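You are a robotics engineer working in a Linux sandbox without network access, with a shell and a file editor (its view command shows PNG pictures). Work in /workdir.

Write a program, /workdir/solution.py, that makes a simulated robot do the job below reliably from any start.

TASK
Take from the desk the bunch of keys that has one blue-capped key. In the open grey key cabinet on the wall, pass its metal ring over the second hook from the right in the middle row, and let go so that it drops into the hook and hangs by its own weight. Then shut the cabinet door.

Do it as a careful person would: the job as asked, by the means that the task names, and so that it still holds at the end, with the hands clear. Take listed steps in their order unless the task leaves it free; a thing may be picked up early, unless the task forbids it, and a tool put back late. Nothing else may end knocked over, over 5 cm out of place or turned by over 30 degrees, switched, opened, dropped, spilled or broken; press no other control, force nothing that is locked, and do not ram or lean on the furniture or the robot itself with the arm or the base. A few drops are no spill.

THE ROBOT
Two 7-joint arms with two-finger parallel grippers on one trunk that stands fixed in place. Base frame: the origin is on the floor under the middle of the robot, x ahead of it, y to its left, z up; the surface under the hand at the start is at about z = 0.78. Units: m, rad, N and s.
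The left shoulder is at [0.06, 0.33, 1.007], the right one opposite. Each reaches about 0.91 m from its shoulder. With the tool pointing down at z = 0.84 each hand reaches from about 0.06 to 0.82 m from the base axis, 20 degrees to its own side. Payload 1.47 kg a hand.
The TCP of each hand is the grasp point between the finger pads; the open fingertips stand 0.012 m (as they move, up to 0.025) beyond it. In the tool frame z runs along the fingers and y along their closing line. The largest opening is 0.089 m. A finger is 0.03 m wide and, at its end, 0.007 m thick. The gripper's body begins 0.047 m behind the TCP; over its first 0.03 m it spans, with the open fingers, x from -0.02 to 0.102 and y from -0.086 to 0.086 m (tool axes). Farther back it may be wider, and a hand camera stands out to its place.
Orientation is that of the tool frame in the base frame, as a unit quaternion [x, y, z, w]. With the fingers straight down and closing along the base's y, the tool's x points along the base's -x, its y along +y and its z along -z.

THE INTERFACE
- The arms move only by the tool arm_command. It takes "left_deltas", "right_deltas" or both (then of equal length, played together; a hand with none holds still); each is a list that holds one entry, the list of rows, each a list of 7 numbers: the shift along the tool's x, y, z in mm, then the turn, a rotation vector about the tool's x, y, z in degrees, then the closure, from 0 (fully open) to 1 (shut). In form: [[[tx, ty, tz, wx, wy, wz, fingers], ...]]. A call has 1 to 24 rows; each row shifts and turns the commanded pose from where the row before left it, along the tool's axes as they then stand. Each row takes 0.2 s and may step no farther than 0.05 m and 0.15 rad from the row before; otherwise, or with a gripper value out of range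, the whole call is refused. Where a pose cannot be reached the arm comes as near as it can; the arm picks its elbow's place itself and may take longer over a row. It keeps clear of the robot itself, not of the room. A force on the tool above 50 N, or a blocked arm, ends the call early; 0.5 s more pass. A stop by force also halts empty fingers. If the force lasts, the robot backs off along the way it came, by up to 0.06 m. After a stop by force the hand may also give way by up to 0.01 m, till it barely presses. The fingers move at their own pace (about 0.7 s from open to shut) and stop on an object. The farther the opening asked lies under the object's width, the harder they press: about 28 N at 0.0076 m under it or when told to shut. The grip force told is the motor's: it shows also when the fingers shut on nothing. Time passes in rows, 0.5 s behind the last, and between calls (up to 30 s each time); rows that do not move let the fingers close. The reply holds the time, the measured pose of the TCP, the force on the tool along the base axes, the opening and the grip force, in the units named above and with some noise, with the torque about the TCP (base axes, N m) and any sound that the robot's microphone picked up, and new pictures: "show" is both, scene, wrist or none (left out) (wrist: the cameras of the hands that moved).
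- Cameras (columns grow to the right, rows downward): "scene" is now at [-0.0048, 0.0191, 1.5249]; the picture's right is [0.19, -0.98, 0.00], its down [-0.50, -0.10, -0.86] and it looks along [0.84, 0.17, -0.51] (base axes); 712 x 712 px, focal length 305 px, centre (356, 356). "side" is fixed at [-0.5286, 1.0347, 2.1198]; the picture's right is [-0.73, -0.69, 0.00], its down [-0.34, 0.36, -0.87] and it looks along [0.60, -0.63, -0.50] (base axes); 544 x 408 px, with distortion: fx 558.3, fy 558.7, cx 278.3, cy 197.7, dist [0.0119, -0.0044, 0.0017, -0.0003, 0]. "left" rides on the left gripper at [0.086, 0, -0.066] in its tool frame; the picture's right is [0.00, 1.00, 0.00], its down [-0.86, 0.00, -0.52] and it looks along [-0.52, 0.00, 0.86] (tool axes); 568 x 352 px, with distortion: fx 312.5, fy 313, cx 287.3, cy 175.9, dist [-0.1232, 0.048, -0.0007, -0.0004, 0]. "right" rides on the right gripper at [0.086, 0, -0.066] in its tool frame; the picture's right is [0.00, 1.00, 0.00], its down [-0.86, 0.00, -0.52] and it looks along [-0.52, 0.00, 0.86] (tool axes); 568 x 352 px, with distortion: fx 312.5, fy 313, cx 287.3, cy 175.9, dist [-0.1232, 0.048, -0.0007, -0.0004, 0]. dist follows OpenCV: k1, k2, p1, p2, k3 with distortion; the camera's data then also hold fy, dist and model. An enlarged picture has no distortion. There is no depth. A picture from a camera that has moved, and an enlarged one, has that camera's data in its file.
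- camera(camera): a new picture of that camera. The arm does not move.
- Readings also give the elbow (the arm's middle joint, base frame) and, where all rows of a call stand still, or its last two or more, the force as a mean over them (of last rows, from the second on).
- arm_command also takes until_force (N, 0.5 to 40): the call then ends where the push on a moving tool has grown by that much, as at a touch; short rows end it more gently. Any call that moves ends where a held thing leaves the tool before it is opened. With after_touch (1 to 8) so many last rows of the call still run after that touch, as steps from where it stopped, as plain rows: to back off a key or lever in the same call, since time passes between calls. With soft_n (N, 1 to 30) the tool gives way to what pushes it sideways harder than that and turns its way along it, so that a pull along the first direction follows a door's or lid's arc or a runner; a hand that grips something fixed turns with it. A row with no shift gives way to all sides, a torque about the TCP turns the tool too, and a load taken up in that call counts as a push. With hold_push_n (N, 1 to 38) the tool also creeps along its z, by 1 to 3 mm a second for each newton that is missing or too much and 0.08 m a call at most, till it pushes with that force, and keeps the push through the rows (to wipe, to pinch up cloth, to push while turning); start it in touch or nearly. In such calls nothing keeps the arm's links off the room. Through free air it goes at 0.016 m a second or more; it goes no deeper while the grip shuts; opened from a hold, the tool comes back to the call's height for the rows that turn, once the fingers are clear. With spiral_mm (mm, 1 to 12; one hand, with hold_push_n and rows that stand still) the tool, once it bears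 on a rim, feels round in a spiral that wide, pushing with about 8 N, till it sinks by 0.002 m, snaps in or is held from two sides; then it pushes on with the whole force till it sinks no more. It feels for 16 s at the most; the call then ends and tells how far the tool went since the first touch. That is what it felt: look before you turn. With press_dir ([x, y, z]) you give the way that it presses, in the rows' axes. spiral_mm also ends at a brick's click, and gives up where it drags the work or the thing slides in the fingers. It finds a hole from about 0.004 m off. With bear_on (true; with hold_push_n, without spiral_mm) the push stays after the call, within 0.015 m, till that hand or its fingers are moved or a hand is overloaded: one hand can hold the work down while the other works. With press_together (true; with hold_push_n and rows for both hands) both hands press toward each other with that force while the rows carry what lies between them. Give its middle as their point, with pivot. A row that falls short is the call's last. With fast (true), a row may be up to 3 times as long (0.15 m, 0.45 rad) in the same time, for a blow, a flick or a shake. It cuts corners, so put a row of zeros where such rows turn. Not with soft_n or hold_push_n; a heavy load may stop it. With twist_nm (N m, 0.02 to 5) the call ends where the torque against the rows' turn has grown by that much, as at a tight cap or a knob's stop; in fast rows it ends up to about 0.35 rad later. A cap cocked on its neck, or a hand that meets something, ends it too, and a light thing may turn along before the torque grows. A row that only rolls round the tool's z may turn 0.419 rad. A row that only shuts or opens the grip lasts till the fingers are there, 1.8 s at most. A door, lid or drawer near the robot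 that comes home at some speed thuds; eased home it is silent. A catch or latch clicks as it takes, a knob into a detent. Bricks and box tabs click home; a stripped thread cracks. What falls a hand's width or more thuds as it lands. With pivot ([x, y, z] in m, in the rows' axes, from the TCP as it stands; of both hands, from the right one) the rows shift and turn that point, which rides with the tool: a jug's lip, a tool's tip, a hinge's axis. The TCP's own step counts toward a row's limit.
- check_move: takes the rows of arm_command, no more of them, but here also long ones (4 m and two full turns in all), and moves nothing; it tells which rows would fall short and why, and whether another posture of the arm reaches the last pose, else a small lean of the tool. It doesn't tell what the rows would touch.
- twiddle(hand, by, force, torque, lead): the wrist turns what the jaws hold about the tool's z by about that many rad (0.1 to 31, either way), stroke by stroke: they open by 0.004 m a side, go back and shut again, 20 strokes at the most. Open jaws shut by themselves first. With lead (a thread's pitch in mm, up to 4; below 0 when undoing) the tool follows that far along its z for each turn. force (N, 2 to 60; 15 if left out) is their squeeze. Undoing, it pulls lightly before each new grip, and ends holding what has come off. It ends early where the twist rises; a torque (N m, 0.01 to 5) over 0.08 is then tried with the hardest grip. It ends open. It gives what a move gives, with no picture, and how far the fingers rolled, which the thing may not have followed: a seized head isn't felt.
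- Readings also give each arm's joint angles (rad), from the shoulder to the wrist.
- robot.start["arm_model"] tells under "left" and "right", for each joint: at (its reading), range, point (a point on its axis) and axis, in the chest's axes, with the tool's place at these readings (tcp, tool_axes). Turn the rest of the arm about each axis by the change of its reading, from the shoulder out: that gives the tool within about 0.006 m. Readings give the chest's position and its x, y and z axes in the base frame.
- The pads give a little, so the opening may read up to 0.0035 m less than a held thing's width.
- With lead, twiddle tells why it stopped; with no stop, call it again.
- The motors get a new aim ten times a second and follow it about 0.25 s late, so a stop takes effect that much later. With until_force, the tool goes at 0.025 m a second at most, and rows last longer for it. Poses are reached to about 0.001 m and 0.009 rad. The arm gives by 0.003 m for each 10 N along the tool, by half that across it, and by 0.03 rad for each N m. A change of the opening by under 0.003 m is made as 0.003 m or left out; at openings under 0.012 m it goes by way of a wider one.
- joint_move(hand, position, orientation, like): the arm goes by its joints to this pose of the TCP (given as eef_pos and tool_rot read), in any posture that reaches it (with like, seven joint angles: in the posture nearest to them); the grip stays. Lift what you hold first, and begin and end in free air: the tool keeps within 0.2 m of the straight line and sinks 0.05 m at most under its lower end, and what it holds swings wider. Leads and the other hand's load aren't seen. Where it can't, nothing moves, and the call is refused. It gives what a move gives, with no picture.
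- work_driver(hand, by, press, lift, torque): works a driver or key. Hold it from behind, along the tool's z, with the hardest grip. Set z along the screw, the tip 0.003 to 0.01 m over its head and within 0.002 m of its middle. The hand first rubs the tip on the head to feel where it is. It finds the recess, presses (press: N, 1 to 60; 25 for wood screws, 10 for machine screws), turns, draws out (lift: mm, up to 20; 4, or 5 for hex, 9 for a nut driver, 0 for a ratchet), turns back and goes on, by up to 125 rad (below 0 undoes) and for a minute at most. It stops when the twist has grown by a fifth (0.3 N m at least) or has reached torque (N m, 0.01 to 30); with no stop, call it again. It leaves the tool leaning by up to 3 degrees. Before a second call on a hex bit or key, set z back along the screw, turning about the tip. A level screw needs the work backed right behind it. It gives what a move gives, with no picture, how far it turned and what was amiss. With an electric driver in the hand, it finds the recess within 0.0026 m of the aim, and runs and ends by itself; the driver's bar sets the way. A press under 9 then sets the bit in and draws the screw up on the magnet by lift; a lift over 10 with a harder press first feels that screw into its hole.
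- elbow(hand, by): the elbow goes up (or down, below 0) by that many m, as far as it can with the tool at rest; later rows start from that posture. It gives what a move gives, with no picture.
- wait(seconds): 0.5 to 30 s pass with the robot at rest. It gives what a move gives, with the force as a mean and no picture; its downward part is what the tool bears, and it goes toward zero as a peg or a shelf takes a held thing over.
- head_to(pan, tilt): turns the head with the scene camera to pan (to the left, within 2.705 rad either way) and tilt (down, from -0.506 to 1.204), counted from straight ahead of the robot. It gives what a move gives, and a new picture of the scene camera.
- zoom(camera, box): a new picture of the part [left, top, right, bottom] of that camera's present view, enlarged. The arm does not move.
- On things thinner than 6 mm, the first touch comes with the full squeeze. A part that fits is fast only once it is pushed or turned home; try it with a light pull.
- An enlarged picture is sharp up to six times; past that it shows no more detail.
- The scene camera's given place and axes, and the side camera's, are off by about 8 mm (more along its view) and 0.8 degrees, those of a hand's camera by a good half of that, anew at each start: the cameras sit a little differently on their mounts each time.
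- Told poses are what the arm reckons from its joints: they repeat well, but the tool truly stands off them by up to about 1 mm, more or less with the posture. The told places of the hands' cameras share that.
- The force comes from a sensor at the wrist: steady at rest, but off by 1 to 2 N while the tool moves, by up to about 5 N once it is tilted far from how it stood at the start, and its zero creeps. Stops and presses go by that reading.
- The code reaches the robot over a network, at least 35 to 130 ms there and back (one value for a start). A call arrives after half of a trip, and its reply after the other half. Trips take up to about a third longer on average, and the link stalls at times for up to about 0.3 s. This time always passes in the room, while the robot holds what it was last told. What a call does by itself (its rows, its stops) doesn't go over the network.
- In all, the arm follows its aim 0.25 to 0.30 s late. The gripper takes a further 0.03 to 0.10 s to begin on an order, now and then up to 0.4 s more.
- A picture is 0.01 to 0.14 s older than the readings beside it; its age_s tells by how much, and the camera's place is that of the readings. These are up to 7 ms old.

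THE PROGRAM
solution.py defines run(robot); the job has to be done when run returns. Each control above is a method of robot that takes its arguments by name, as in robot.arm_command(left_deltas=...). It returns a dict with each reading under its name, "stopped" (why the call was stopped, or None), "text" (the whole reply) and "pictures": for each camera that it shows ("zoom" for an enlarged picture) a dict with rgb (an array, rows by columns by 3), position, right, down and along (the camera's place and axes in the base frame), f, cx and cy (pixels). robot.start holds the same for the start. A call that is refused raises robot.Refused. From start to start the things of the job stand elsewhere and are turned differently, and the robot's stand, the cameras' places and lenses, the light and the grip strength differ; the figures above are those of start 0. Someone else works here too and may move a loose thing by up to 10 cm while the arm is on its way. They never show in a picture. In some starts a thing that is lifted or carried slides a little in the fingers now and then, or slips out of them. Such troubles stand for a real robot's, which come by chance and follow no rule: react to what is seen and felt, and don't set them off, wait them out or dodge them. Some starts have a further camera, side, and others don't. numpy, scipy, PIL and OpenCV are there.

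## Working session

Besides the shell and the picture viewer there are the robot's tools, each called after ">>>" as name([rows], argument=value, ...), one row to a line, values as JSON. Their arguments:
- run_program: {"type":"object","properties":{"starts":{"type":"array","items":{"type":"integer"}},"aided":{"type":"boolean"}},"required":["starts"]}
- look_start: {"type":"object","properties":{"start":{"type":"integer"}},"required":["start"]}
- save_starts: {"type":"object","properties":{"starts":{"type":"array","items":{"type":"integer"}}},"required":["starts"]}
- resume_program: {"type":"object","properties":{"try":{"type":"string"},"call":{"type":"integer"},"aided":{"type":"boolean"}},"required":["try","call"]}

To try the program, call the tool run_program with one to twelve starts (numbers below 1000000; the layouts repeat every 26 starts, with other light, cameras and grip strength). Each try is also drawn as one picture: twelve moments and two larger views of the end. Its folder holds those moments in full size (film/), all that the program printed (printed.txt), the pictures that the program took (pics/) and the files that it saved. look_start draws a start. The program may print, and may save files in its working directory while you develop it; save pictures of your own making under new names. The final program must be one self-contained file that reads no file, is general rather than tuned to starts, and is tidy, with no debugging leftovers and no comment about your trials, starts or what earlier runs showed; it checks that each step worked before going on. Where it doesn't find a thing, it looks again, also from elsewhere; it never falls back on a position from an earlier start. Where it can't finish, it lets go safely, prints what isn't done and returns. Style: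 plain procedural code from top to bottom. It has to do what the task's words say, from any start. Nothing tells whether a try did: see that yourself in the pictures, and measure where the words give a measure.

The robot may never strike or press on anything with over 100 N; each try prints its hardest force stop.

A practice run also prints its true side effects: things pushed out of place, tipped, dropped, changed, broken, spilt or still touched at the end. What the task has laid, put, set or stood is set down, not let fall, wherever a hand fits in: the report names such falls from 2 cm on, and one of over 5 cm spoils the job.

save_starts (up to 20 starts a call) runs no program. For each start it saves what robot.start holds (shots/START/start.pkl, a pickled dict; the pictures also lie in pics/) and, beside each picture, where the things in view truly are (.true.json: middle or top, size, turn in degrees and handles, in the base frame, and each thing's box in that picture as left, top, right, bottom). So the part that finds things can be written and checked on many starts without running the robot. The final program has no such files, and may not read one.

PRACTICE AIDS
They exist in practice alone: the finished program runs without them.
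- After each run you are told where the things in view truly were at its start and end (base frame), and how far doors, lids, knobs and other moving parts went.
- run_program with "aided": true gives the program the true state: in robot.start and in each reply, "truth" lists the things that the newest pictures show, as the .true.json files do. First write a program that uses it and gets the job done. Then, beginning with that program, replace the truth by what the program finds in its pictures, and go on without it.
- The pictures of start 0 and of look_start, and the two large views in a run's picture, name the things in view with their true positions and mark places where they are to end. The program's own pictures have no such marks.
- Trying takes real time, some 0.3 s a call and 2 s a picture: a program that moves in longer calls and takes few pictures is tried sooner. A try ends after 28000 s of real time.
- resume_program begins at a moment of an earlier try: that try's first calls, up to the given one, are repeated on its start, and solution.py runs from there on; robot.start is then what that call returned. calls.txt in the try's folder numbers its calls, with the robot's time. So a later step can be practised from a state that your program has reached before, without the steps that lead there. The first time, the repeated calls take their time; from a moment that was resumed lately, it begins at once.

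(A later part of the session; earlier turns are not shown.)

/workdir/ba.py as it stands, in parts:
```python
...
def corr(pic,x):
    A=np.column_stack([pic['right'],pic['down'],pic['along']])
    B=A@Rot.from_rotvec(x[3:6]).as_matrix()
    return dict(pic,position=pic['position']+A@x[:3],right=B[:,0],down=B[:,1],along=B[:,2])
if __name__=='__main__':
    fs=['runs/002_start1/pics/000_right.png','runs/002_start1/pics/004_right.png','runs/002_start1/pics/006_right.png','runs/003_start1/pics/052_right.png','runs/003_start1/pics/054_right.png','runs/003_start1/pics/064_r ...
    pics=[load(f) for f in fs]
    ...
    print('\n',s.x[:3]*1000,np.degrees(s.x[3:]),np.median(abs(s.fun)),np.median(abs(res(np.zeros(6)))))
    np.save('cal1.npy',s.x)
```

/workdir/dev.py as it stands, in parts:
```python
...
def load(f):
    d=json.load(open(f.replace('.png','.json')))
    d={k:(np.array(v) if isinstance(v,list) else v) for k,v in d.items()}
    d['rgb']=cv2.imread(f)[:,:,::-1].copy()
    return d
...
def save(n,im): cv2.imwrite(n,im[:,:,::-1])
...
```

View /workdir/v/a.png

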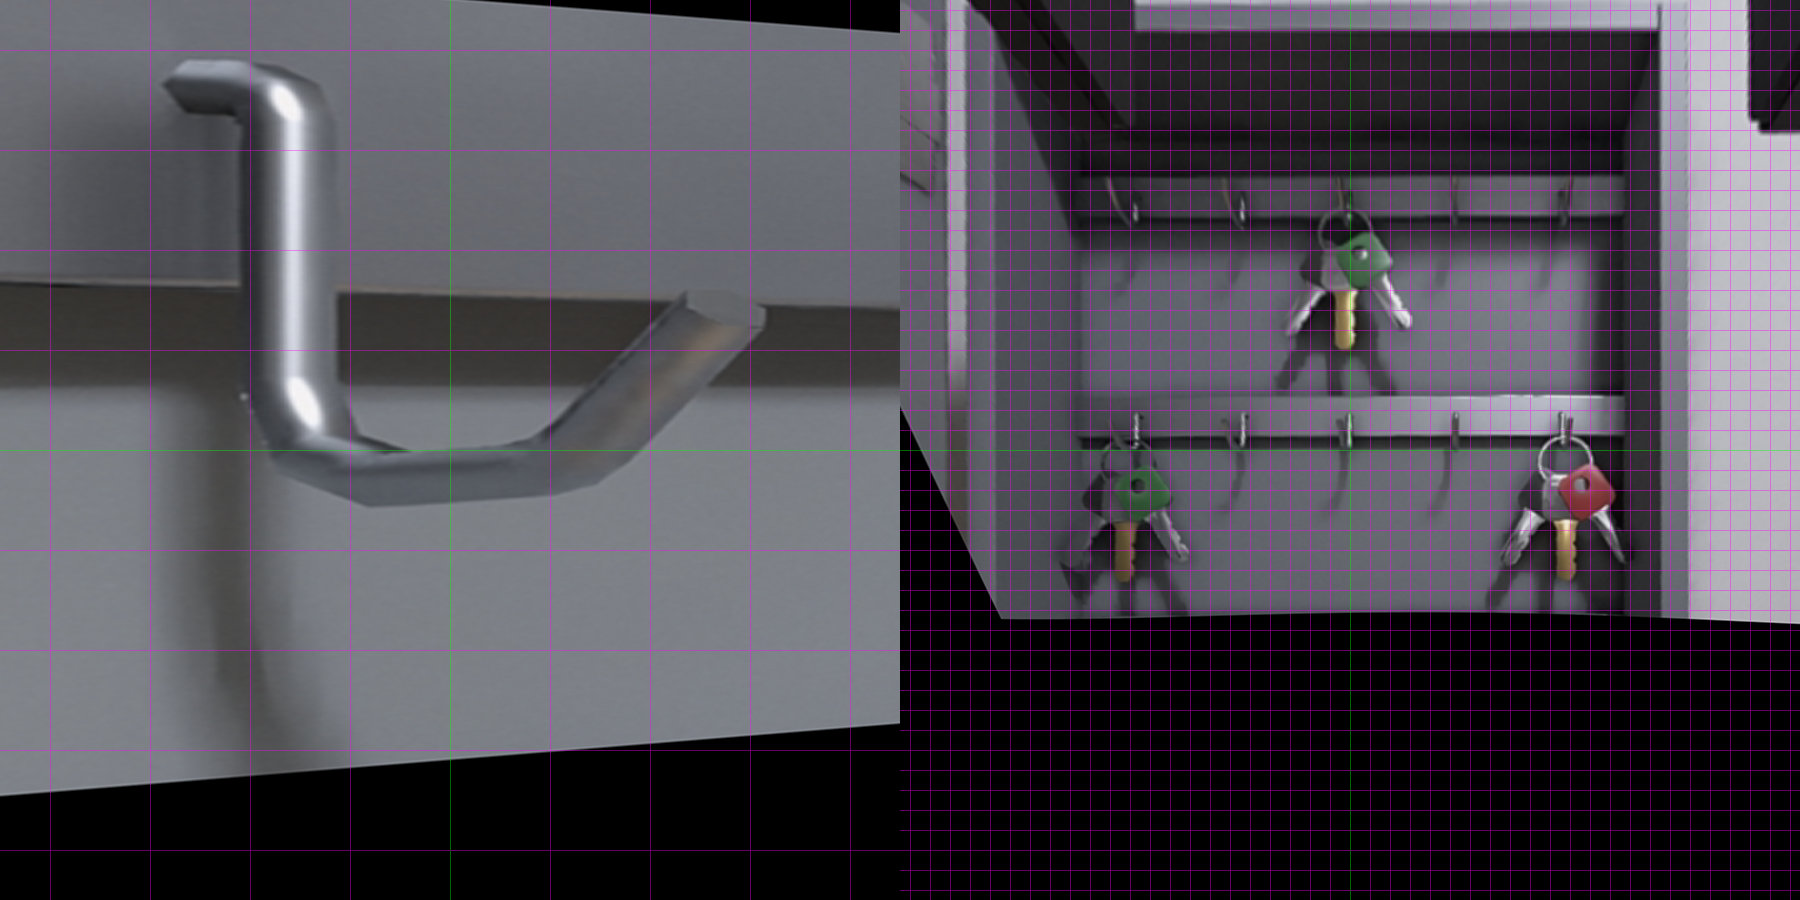

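View /workdir/v/b.png

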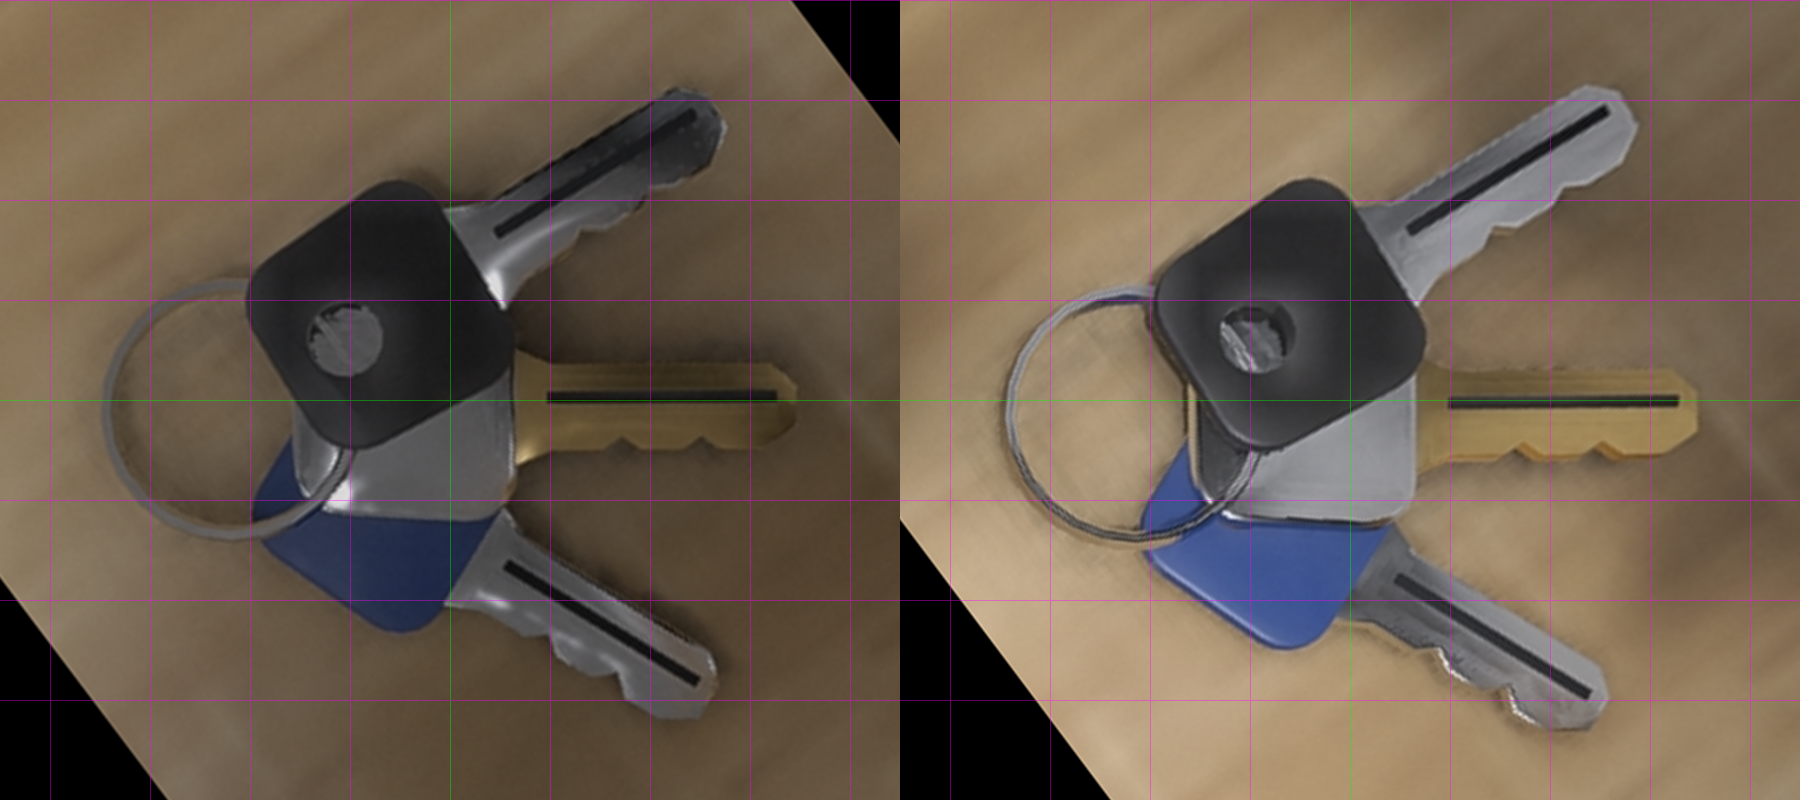

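```bash
cd /workdir; cat > vis0.py <<'E'
import cv2
import numpy as np
from scipy.spatial.transform import Rotation

def project(pic, points):
    d = points - pic["position"]
    depth = np.maximum(d @ pic["along"], 1e-3)
    x, y = d @ pic["right"] / depth, d @ pic["down"] / depth
    if pic.get("dist") is not None:
        k1, k2, p1, p2, k3 = pic["dist"]
        r2 = np.minimum(x * x + y * y, 2.0)
        gain = 1 + r2 * (k1 + r2 * (k2 + r2 * k3))
        x, y = (x * gain + 2 * p1 * x * y + p2 * (r2 + 2 * x * x),
                y * gain + 2 * p2 * x * y + p1 * (r2 + 2 * y * y))
    return pic["cx"] + pic["f"] * x, pic["cy"] + pic.get("fy", pic["f"]) * y, depth

def sample(image, u, v):
    return cv2.remap(image, u.astype(np.float32), v.astype(np.float32), cv2.INTER_LINEAR)

def outline(corners, spacing, radius=0.0):
    corners = np.asarray(corners, float)
    along = np.r_[0, np.cumsum(np.linalg.norm(np.diff(corners, axis=0), axis=1))]
    count = max(1, round(along[-1] / spacing))
    at = (np.arange(count) + 0.5) * along[-1] / count
    points, ahead = (np.column_stack([np.interp(s, along, c) for c in corners.T]) for s in (at, at + 0.01))
    sides = (-radius, radius) if radius else (0.0,)
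    return np.vstack([np.column_stack([points, (ahead - points) * 100, np.full(count, s)]) for s in sides]) / 1000

def edge_field(pic, blur):
    image = cv2.GaussianBlur(np.log(pic["rgb"].astype(np.float32) + 20), (0, 0), blur)
    gx, gy = (cv2.Sobel(image, cv2.CV_32F, *order) * blur / 8 for order in ((1, 0), (0, 1)))
    return np.dstack([(gx * gx).mean(2), (gx * gy).mean(2), (gy * gy).mean(2)])

def edge_support(pic, field, model, places, turns):
    back = turns.transpose(0, 2, 1)
    points = places[:, None] + model[:, :3] @ back
    u, v, depth = project(pic, points)
    u2, v2, _ = project(pic, points + model[:, 3:6] @ back)
    length = np.hypot(u2 - u, v2 - v) + 1e-9
    tx, ty = (u2 - u) / length, (v2 - v) / length
    shift = model[:, 6] * pic["f"] / depth
    xx, xy, yy = sample(field, u - ty * shift, v + tx * shift).transpose(2, 0, 1)
    along = np.maximum(xx * tx * tx + 2 * xy * tx * ty + yy * ty * ty, 0)
    across = np.sqrt(np.maximum(xx + yy - along, 0))
    return (across - np.sqrt(along)) / (np.sqrt(xx + yy) + 0.05)

def fit(pic, model, place, turn, spread, blurs=(3, 1.5, 0.8), count=160):
    rng = np.random.default_rng(0)
    spread = np.asarray(spread, float)
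    mean, scatter = np.zeros(6), np.eye(6)
    for blur in blurs:
        field = edge_field(pic, blur)
        for _ in range(8):
            trials = rng.multivariate_normal(mean, scatter, count)
            steps = trials * spread
            score = edge_support(pic, field, model, place + steps[:, :3] @ turn.T,
                                 turn @ Rotation.from_rotvec(steps[:, 3:]).as_matrix()).mean(1)
            best = trials[np.argsort(0.001 * (trials ** 2).sum(1) - score)[:count // 8]]
            scatter = 0.25 * scatter + 0.75 * (best - mean).T @ (best - mean) / len(best)
            mean = best.mean(0)
        scatter = 4 * scatter
    step = mean * spread
    place, turn = place + turn @ step[:3], turn @ Rotation.from_rotvec(step[3:]).as_matrix()
    return place, turn, edge_support(pic, field, model, place[None], turn[None]).mean()
E
cat >> dev.py <<'E'
import vis0
def draw(pic,model,place,turn,scale=2,gamma=0.7,im=None,col=(0,255,0)):
    if im is None: im=cv2.resize(np.clip(255*(pic['rgb']/255.)**gamma,0,255).astype(np.uint8),None,fx=scale,fy=scale,interpolation=cv2.INTER_CUBIC)
    P=place+model[:,:3]@turn.T;u,v,d=vis0.project(pic,P);u2,v2,_=vis0.project(pic,P+model[:,3:6]@turn.T)
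    L=np.hypot(u2-u,v2-v)+1e-9;sh=model[:,6]*pic['f']/d
    for a,b in zip(u-(v2-v)/L*sh,v+(u2-u)/L*sh):
        if abs(a)<3000 and abs(b)<3000: cv2.circle(im,(int(((a+.5)*scale-.5)*16),int(((b+.5)*scale-.5)*16)),12,col,-1,cv2.LINE_AA,4)
    return im
E
cat > t3.py <<'E'
from ba import *
from vis0 import *
from scipy.optimize import minimize
x=np.load('cal1.npy')
def tip(w): return np.interp(w,[0,17.9,39.9,48.6,58.1,70.7,88.9],[25.0,25.1,24.0,22.9,21.2,18.2,12.1])
def fingers(w,p,parts=False):
    a1,u0,u1,a2,v2,u2,v3,a3,e=p
    L=[]
    for s in (1,-1):
        Q=lambda *pts:[(a,s*(w/2+u),tip(w)+v) for a,u,v in pts]
        L+=[outline(Q((a1,u0+0.4,0),(a1,u1-0.4,0)),0.5),outline(Q((a1,u1,-1),(a1,u1,-18)),1.5),outline(Q((a2,u2,-v2-2),(a2,u2,-v2-14)),1.5),
            outline(Q((a2,u1+2.5,-v2),(a2,u2-0.5,-v2)),0.7),
            outline(Q((11,e,-v3),(-11,e,-v3)),1.5),outline(Q((-a3,e,-5),(-a3,e,-22)),1.5)]
    return np.vstack(L)
def intool(f):
    p=load(f)
    p.update(position=np.array([85.3,-0.65,-66.1])/1000,right=np.array([0,1.,0]),down=np.array([-0.856,0,-0.517]),along=np.array([-0.517,0,0.856]))
    return corr(p,x)
S=[('002_start1/pics/004_right.png',88.9),('002_start1/pics/006_right.png',88.9),('003_start1/pics/054_right.png',58.1),('003_start1/pics/060_zoom.png',37.2),('004_start1/pics/004_right.png',14.8),('004_start1/pics/006_zoom.png',14.8),('003_start1/pics/064_right.png',27.0)]
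pics=[(intool('runs/'+f),w) for f,w in S]
p=np.array([15,2,6.5,12,14,11,0.5,14,0.0])
for blur in (3,1.5,0.9):
    F=[edge_field(pic,blur) for pic,w in pics]
    c=lambda p:-sum(edge_support(pic,f,fingers(w,p),np.zeros((1,3)),np.eye(3)[None]).mean() for (pic,w),f in zip(pics,F))/len(F)
    r=minimize(c,p,method='Nelder-Mead',options=dict(initial_simplex=np.vstack([p,p+np.eye(9)*blur*0.4]),maxfev=1200));p=r.x;print(p,r.fun)
ims=[draw(pics[i][0],fingers(pics[i][1],p),np.zeros(3),np.eye(3),scale=3,gamma=0.5) for i in (0,3,5)]
save('v/a.png',np.hstack([ims[0][600:1050,100:700],ims[1][330:780,450:1300],ims[2][520:970,500:1000]]))
E
time python3 t3.py
```

```text
[14.17  3.31  7.35 10.21 14.43 12.78  1.94 13.25  0.04] -0.7277446929335423
[14.16  2.75  7.57  9.81 13.83 13.02  1.83 13.74 -0.08] -0.7075118378035479
[14.13  2.89  7.55  9.72 13.85 13.    1.85 13.81 -0.17] -0.6478237063724132
real	0m8.674s
user	0m6.571s
sys	0m0.248s
```

View /workdir/v/a.png

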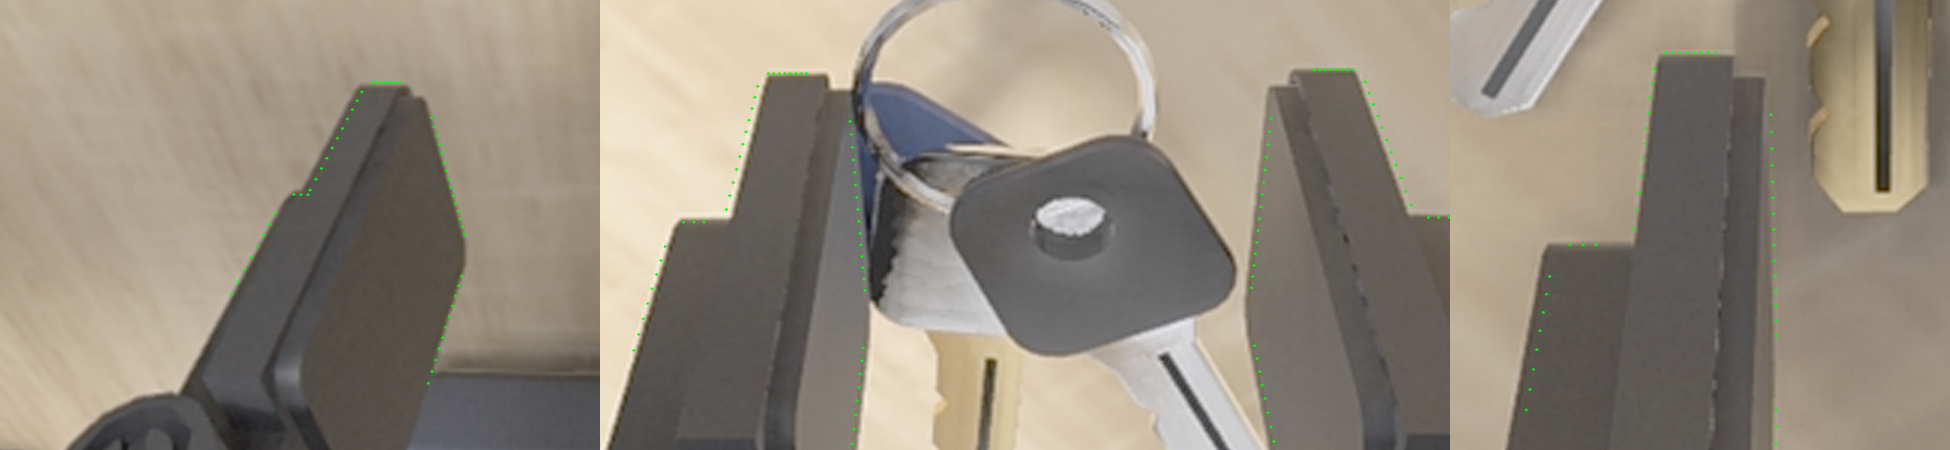

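```bash
cd /workdir && ls -la && cat lib0.py kin.py && cat solution.py | sed -n '1,400p' | wc -l
```

```text
total 84
drwxr-xr-x  7 agent agent 4096 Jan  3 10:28 .
drwxr-xr-x 22 root  root  4096 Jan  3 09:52 ..
-rw-r--r--  1 agent agent 2829 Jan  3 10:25 ba.py
-rw-r--r--  1 agent agent  176 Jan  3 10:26 cal1.npy
-rw-r--r--  1 agent agent 2080 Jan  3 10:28 dev.py
-rw-r--r--  1 agent agent  947 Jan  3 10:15 kin.py
-rw-r--r--  1 agent agent 1534 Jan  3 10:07 lib0.py
-rw-r--r--  1 agent agent  958 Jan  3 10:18 mont.py
drwxr-xr-x  2 agent agent 4096 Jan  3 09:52 pics
drwxr-xr-x  9 agent agent 4096 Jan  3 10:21 runs
drwxr-xr-x 15 agent agent 4096 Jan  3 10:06 shots
-rw-r--r--  1 agent agent  542 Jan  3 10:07 show_truth.py
-rw-r--r--  1 agent agent 8530 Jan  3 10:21 solution.py
drwxr-xr-x  3 agent agent 4096 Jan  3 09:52 start0
-rw-r--r--  1 agent agent 1333 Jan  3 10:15 t1.py
-rw-r--r--  1 agent agent  835 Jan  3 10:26 t2.py
-rw-r--r--  1 agent agent 1775 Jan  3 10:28 t3.py
drwxr-xr-x  2 agent agent 4096 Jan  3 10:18 v
-rw-r--r--  1 agent agent 3240 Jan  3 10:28 vis0.py
import numpy as np, cv2, pickle
from scipy.spatial.transform import Rotation as Rot

def pose(r, hand):
    return np.array(r[hand+'_eef_pos'],float), Rot.from_quat(r[hand+'_tool_rot']).as_matrix()

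def rows_to(p0,R0,p1,R1,grip,step=0.04,turn=0.12):
    rv=Rot.from_matrix(R0.T@R1).as_rotvec()
    n=max(1,int(np.ceil(max(np.linalg.norm(p1-p0)/step,np.linalg.norm(rv)/turn))))
    rows=[];R=R0
    for i in range(n):
        rows.append([*(R.T@(p1-p0)/n*1000),*np.degrees(rv/n),grip])
        R=R@Rot.from_rotvec(rv/n).as_matrix()
    return [[float(x) for x in r] for r in rows]

def move(robot,st,hand,p1,R1,grip,step=0.04,turn=0.12,**kw):
    p0,R0=pose(st,hand)
    rows=rows_to(p0,R0,np.array(p1,float),R1,grip,step,turn)
    show=kw.pop('show','none')
    for i in range(0,len(rows),24):
        st=robot.arm_command(**{hand+'_deltas':[rows[i:i+24]]},show=show if i+24>=len(rows) else 'none',**kw)
        if st['stopped']: print('STOP',st['stopped']); break
    return st

def proj(pic,P):
    d=np.asarray(P,float)-pic['position']
    x=d@pic['right']/(d@pic['along']); y=d@pic['down']/(d@pic['along'])
    if pic.get('dist') is not None:
        k1,k2,p1,p2,k3=pic['dist']; r2=x*x+y*y; g=1+k1*r2+k2*r2*r2+k3*r2**3
        x,y=x*g+2*p1*x*y+p2*(r2+2*x*x), y*g+p1*(r2+2*y*y)+2*p2*x*y
    return np.stack([pic['cx']+pic['f']*x,pic['cy']+pic.get('fy',pic['f'])*y],-1)

def frame(z,x):
    z=np.array(z,float);z/=np.linalg.norm(z);x=np.array(x,float);x-=z*(x@z);x/=np.linalg.norm(x)
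    return np.column_stack([x,np.cross(z,x),z])
import numpy as np, pickle
from scipy.spatial.transform import Rotation as Rot
from scipy.optimize import least_squares
def fk(model,q,chest=np.array([0,0,1.007])):
    R=np.eye(3);t=np.zeros(3);pts=[];axes=[]
    for qi,a0,p,ax in zip(q,model['at'],model['point'],model['axis']):
        p=np.array(p);ax=np.array(ax)/np.linalg.norm(ax)
        pts.append(R@p+t+chest);axes.append(R@ax)
        Ri=Rot.from_rotvec(ax*(qi-a0)).as_matrix()
        t=t+R@(p-Ri@p);R=R@Ri
    return R@np.array(model['tcp'])+t+chest,R@np.array(model['tool_axes']).T,np.array(pts),np.array(axes)
def ik(model,p,R,like,w=0.01,margin=0.1):
    lo,hi=np.array(model['range']).T;lo=lo+margin;hi=hi-margin
    def res(q):
        P,Q,_,_=fk(model,q)
        return np.r_[(P-p)*3,Rot.from_matrix(Q@R.T).as_rotvec(),w*(q-like)]
    s=least_squares(res,np.clip(like,lo+1e-3,hi-1e-3),bounds=(lo,hi))
    r=res(s.x)
    return s.x,np.linalg.norm(r[:3])/3,np.linalg.norm(r[3:6])
151
```

```bash
cd /workdir && cat dev.py vis0.py t3.py ba.py mont.py; ls runs runs/006_start1 runs/006_start1/pics | head -150
```

```text
import json,cv2,numpy as np
from lib0 import *
def load(f):
    d=json.load(open(f.replace('.png','.json')))
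    d={k:(np.array(v) if isinstance(v,list) else v) for k,v in d.items()}
    d['rgb']=cv2.imread(f)[:,:,::-1].copy()
    return d
def ray(pic,uv):
    uv=np.asarray(uv,float).reshape(-1,1,2)
    K=np.array([[pic['f'],0,pic['cx']],[0,pic.get('fy',pic['f']),pic['cy']],[0,0,1]])
    xy=cv2.undistortPoints(uv,K,pic.get('dist',np.zeros(5))).reshape(-1,2)
    d=xy[:,:1]*pic['right']+xy[:,1:]*pic['down']+pic['along']
    return d/np.linalg.norm(d,axis=1,keepdims=True)
def rect(pic,o,ex,ey,w,h,res):
    xs=(np.arange(w)-w/2)*res; ys=(np.arange(h)-h/2)*res
    P=np.asarray(o)+xs[None,:,None]*np.asarray(ex)+ys[:,None,None]*np.asarray(ey)
    uv=proj(pic,P).astype(np.float32)
    return cv2.remap(pic['rgb'],uv[...,0],uv[...,1],cv2.INTER_CUBIC)
def grid(im,step,col=(255,0,255)):
    im=im.copy();h,w=im.shape[:2];o=im.copy()
    for x in range((w//2)%step,w,step): cv2.line(o,(x,0),(x,h),col if x!=w//2 else (0,255,0),1)
    for y in range((h//2)%step,h,step): cv2.line(o,(0,y),(w,y),col if y!=h//2 else (0,255,0),1)
    return cv2.addWeighted(im,0.6,o,0.4,0)
def save(n,im): cv2.imwrite(n,im[:,:,::-1])
def tri(obs):
    A=np.zeros((3,3));b=np.zeros(3);L=[]
    for pic,uv in obs:
        d=ray(pic,uv)[0];M=np.eye(3)-np.outer(d,d);A+=M;b+=M@pic['position'];L.append((M,pic['position']))
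    X=np.linalg.solve(A,b)
    return X,[round(1000*np.linalg.norm(M@(X-p)),2) for M,p in L]
import vis0
def draw(pic,model,place,turn,scale=2,gamma=0.7,im=None,col=(0,255,0)):
    if im is None: im=cv2.resize(np.clip(255*(pic['rgb']/255.)**gamma,0,255).astype(np.uint8),None,fx=scale,fy=scale,interpolation=cv2.INTER_CUBIC)
    P=place+model[:,:3]@turn.T;u,v,d=vis0.project(pic,P);u2,v2,_=vis0.project(pic,P+model[:,3:6]@turn.T)
    L=np.hypot(u2-u,v2-v)+1e-9;sh=model[:,6]*pic['f']/d
    for a,b in zip(u-(v2-v)/L*sh,v+(u2-u)/L*sh):
        if abs(a)<3000 and abs(b)<3000: cv2.circle(im,(int(((a+.5)*scale-.5)*16),int(((b+.5)*scale-.5)*16)),12,col,-1,cv2.LINE_AA,4)
    return im
import cv2
import numpy as np
from scipy.spatial.transform import Rotation

def project(pic, points):
    d = points - pic["position"]
    depth = np.maximum(d @ pic["along"], 1e-3)
    x, y = d @ pic["right"] / depth, d @ pic["down"] / depth
    if pic.get("dist") is not None:
        k1, k2, p1, p2, k3 = pic["dist"]
        r2 = np.minimum(x * x + y * y, 2.0)
        gain = 1 + r2 * (k1 + r2 * (k2 + r2 * k3))
        x, y = (x * gain + 2 * p1 * x * y + p2 * (r2 + 2 * x * x),
                y * gain + 2 * p2 * x * y + p1 * (r2 + 2 * y * y))
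    return pic["cx"] + pic["f"] * x, pic["cy"] + pic.get("fy", pic["f"]) * y, depth

def sample(image, u, v):
    return cv2.remap(image, u.astype(np.float32), v.astype(np.float32), cv2.INTER_LINEAR)

def outline(corners, spacing, radius=0.0):
    corners = np.asarray(corners, float)
    along = np.r_[0, np.cumsum(np.linalg.norm(np.diff(corners, axis=0), axis=1))]
    count = max(1, round(along[-1] / spacing))
    at = (np.arange(count) + 0.5) * along[-1] / count
    points, ahead = (np.column_stack([np.interp(s, along, c) for c in corners.T]) for s in (at, at + 0.01))
    sides = (-radius, radius) if radius else (0.0,)
    return np.vstack([np.column_stack([points, (ahead - points) * 100, np.full(count, s)]) for s in sides]) / 1000

def edge_field(pic, blur):
    image = cv2.GaussianBlur(np.log(pic["rgb"].astype(np.float32) + 20), (0, 0), blur)
    gx, gy = (cv2.Sobel(image, cv2.CV_32F, *order) * blur / 8 for order in ((1, 0), (0, 1)))
    return np.dstack([(gx * gx).mean(2), (gx * gy).mean(2), (gy * gy).mean(2)])

def edge_support(pic, field, model, places, turns):
    back = turns.transpose(0, 2, 1)
    points = places[:, None] + model[:, :3] @ back
    u, v, depth = project(pic, points)
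    u2, v2, _ = project(pic, points + model[:, 3:6] @ back)
    length = np.hypot(u2 - u, v2 - v) + 1e-9
    tx, ty = (u2 - u) / length, (v2 - v) / length
    shift = model[:, 6] * pic["f"] / depth
    xx, xy, yy = sample(field, u - ty * shift, v + tx * shift).transpose(2, 0, 1)
    along = np.maximum(xx * tx * tx + 2 * xy * tx * ty + yy * ty * ty, 0)
    across = np.sqrt(np.maximum(xx + yy - along, 0))
    return (across - np.sqrt(along)) / (np.sqrt(xx + yy) + 0.05)

def fit(pic, model, place, turn, spread, blurs=(3, 1.5, 0.8), count=160):
    rng = np.random.default_rng(0)
    spread = np.asarray(spread, float)
    mean, scatter = np.zeros(6), np.eye(6)
    for blur in blurs:
        field = edge_field(pic, blur)
        for _ in range(8):
            trials = rng.multivariate_normal(mean, scatter, count)
            steps = trials * spread
            score = edge_support(pic, field, model, place + steps[:, :3] @ turn.T,
                                 turn @ Rotation.from_rotvec(steps[:, 3:]).as_matrix()).mean(1)
            best = trials[np.argsort(0.001 * (trials ** 2).sum(1) - score)[:count // 8]]
            scatter = 0.25 * scatter + 0.75 * (best - mean).T @ (best - mean) / len(best)
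            mean = best.mean(0)
        scatter = 4 * scatter
    step = mean * spread
    place, turn = place + turn @ step[:3], turn @ Rotation.from_rotvec(step[3:]).as_matrix()
    return place, turn, edge_support(pic, field, model, place[None], turn[None]).mean()
from ba import *
from vis0 import *
from scipy.optimize import minimize
x=np.load('cal1.npy')
def tip(w): return np.interp(w,[0,17.9,39.9,48.6,58.1,70.7,88.9],[25.0,25.1,24.0,22.9,21.2,18.2,12.1])
def fingers(w,p,parts=False):
    a1,u0,u1,a2,v2,u2,v3,a3,e=p
    L=[]
    for s in (1,-1):
        Q=lambda *pts:[(a,s*(w/2+u),tip(w)+v) for a,u,v in pts]
        L+=[outline(Q((a1,u0+0.4,0),(a1,u1-0.4,0)),0.5),outline(Q((a1,u1,-1),(a1,u1,-18)),1.5),outline(Q((a2,u2,-v2-2),(a2,u2,-v2-14)),1.5),
            outline(Q((a2,u1+2.5,-v2),(a2,u2-0.5,-v2)),0.7),
            outline(Q((11,e,-v3),(-11,e,-v3)),1.5),outline(Q((-a3,e,-5),(-a3,e,-22)),1.5)]
    return np.vstack(L)
def intool(f):
    p=load(f)
    p.update(position=np.array([85.3,-0.65,-66.1])/1000,right=np.array([0,1.,0]),down=np.array([-0.856,0,-0.517]),along=np.array([-0.517,0,0.856]))
    return corr(p,x)
S=[('002_start1/pics/004_right.png',88.9),('002_start1/pics/006_right.png',88.9),('003_start1/pics/054_right.png',58.1),('003_start1/pics/060_zoom.png',37.2),('004_start1/pics/004_right.png',14.8),('004_start1/pics/006_zoom.png',14.8),('003_start1/pics/064_right.png',27.0)]
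pics=[(intool('runs/'+f),w) for f,w in S]
p=np.array([15,2,6.5,12,14,11,0.5,14,0.0])
for blur in (3,1.5,0.9):
    F=[edge_field(pic,blur) for pic,w in pics]
    c=lambda p:-sum(edge_support(pic,f,fingers(w,p),np.zeros((1,3)),np.eye(3)[None]).mean() for (pic,w),f in zip(pics,F))/len(F)
    r=minimize(c,p,method='Nelder-Mead',options=dict(initial_simplex=np.vstack([p,p+np.eye(9)*blur*0.4]),maxfev=1200));p=r.x;print(p,r.fun)
ims=[draw(pics[i][0],fingers(pics[i][1],p),np.zeros(3),np.eye(3),scale=3,gamma=0.5) for i in (0,3,5)]
save('v/a.png',np.hstack([ims[0][600:1050,100:700],ims[1][330:780,450:1300],ims[2][520:970,500:1000]]))
from dev import *
import glob,itertools,pickle
from scipy.optimize import least_squares
np.set_printoptions(precision=2,suppress=True)
def corr(pic,x):
    A=np.column_stack([pic['right'],pic['down'],pic['along']])
    B=A@Rot.from_rotvec(x[3:6]).as_matrix()
    return dict(pic,position=pic['position']+A@x[:3],right=B[:,0],down=B[:,1],along=B[:,2])
if __name__=='__main__':
    fs=['runs/002_start1/pics/000_right.png','runs/002_start1/pics/004_right.png','runs/002_start1/pics/006_right.png','runs/003_start1/pics/052_right.png','runs/003_start1/pics/054_right.png','runs/003_start1/pics/064_right.png','runs/004_start1/pics/002_right.png','runs/004_start1/pics/004_right.png']+sorted(glob.glob('runs/006_start1/pics/01[0-9]_right.png'))
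    pics=[load(f) for f in fs]
    sift=cv2.SIFT_create(contrastThreshold=0.008)
    F=[]
    for p in pics:
        k,d=sift.detectAndCompute(cv2.cvtColor(p['rgb'],cv2.COLOR_RGB2GRAY),None)
        uv=np.array([q.pt for q in k]);F.append((uv,d))
    def onplane(p,uv,z=0.78):
        d=ray(p,uv);return p['position']+d*((z-p['position'][2])/d[:,2])[:,None]
    obs=[]
    # dense patch matching in the rectified plane
    for i,j in itertools.combinations(range(len(pics)),2):
        res=0.0005
        a,b=[cv2.cvtColor(rect(pics[k],[0.45,-0.1,0.78],[1,0,0],[0,1,0],1100,1100,res),cv2.COLOR_RGB2GRAY).astype(np.float32) for k in (i,j)]
        ok=[cv2.erode((m>45).astype(np.uint8),np.ones((111,111),np.uint8)) for m in (a,b)]
        a,b=[cv2.GaussianBlur(m,(0,0),1.2)-cv2.GaussianBlur(m,(0,0),6) for m in (a,b)]
        n=0
        for y in range(60,1040,30):
            for x in range(60,1040,30):
                if not(ok[0][y,x] and ok[1][y,x]): continue
                if x*res+0.45-550*res<0.235: continue
                r=cv2.matchTemplate(b[y-55:y+56,x-55:x+56],a[y-28:y+29,x-28:x+29],cv2.TM_CCOEFF_NORMED)
                _,m,_,(u,v)=cv2.minMaxLoc(r)
                if m<0.8 or not(0<u<r.shape[1]-1 and 0<v<r.shape[0]-1): continue
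                du=0.5*(r[v,u-1]-r[v,u+1])/(r[v,u-1]-2*m+r[v,u+1]);dv=0.5*(r[v-1,u]-r[v+1,u])/(r[v-1,u]-2*m+r[v+1,u])
                A=np.array([0.45+(x-550)*res,-0.1+(y-550)*res,0.78]);B=A+np.array([u+du-27,v+dv-27,0])*res
                obs.append((i,j,proj(pics[i],A),proj(pics[j],B)));n+=1
        if n: print(i,j,n,end='; ')
    G={}
    for i,j,a,b in obs: G.setdefault((i,j),[]).append((a,b))
    def res(x):
        P=[corr(p,x) for p in pics];out=[]
        for (i,j),L in G.items():
            L=np.array(L);out.append((onplane(P[i],L[:,0])-onplane(P[j],L[:,1]))[:,:2].ravel()*1000)
        return np.concatenate(out)
    s=least_squares(res,np.zeros(6),loss='cauchy',f_scale=0.4,x_scale=0.01)
    print('\n',s.x[:3]*1000,np.degrees(s.x[3:]),np.median(abs(s.fun)),np.median(abs(res(np.zeros(6)))))
    np.save('cal1.npy',s.x)
import sys,glob,cv2,numpy as np,os
d=glob.glob(f'runs/{sys.argv[1]}*')[0]+'/pics/'
fs=sorted(glob.glob(d+'*.png'))
if len(sys.argv)>2:
    sel=sys.argv[2].split(',')
    fs=[f for f in fs if any((os.path.basename(f).startswith(s) if s[0].isdigit() else (s in f.split('/')[-1] and not f.split('/')[-1].startswith('000'))) for s in sel)]
W=int(sys.argv[3]) if len(sys.argv)>3 else 480
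nc=int(sys.argv[4]) if len(sys.argv)>4 else 4
H=int(W*352/568)
ims=[]
for f in fs:
    im=cv2.imread(f);s=min(W/im.shape[1],H/im.shape[0]);im=cv2.resize(im,None,fx=s,fy=s,interpolation=cv2.INTER_AREA if s<1 else cv2.INTER_CUBIC)
    c=np.zeros((H,W,3),np.uint8);c[:im.shape[0],:im.shape[1]]=im[:H,:W];cv2.putText(c,os.path.basename(f)[:-4],(4,16),0,0.55,(0,255,255),1);ims.append(c)
while len(ims)%nc: ims.append(np.zeros((H,W,3),np.uint8))
cv2.imwrite('v/m.jpg',np.vstack([np.hstack(ims[i:i+nc]) for i in range(0,len(ims),nc)]),[cv2.IMWRITE_JPEG_QUALITY,92])
print(len(fs))
runs:
002_start1
003_start1
004_start1
005_start0
005_start3
006_start0
006_start1

runs/006_start1:
calls.txt
film
film.png
pics
printed.txt
solution.py

runs/006_start1/pics:
000_left.json
000_left.png
000_right.json
000_right.png
000_scene.json
000_scene.png
000_side.json
000_side.png
001_scene.json
001_scene.png
003_right.json
003_right.png
004_right.json
004_right.png
004_scene.json
004_scene.png
006_right.json
006_right.png
008_right.json
008_right.png
011_right.json
011_right.png
011_scene.json
011_scene.png
013_scene.json
013_scene.png
015_right.json
015_right.png
016_right.json
016_right.png
016_scene.json
016_scene.png
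018_right.json
018_right.png
020_right.json
020_right.png
023_right.json
023_right.png
023_scene.json
023_scene.png
024_right.json
024_right.png
025_zoom.json
025_zoom.png
026_right.json
026_right.png
027_right.json
027_right.png
028_right.json
028_right.png
030_zoom.json
030_zoom.png
031_right.json
031_right.png
032_right.json
032_right.png
032_scene.json
032_scene.png
038_left.json
038_left.png
038_scene.json
038_scene.png
039_left.json
039_left.png
039_scene.json
039_scene.png
040_left.json
040_left.png
040_scene.json
040_scene.png
041_left.json
041_left.png
041_scene.json
041_scene.png
043_left.json
043_left.png
043_scene.json
043_scene.png
044_left.json
044_left.png
044_scene.json
044_scene.png
045_left.json
045_left.png
045_scene.json
045_scene.png
046_left.json
046_left.png
046_scene.json
046_scene.png
```

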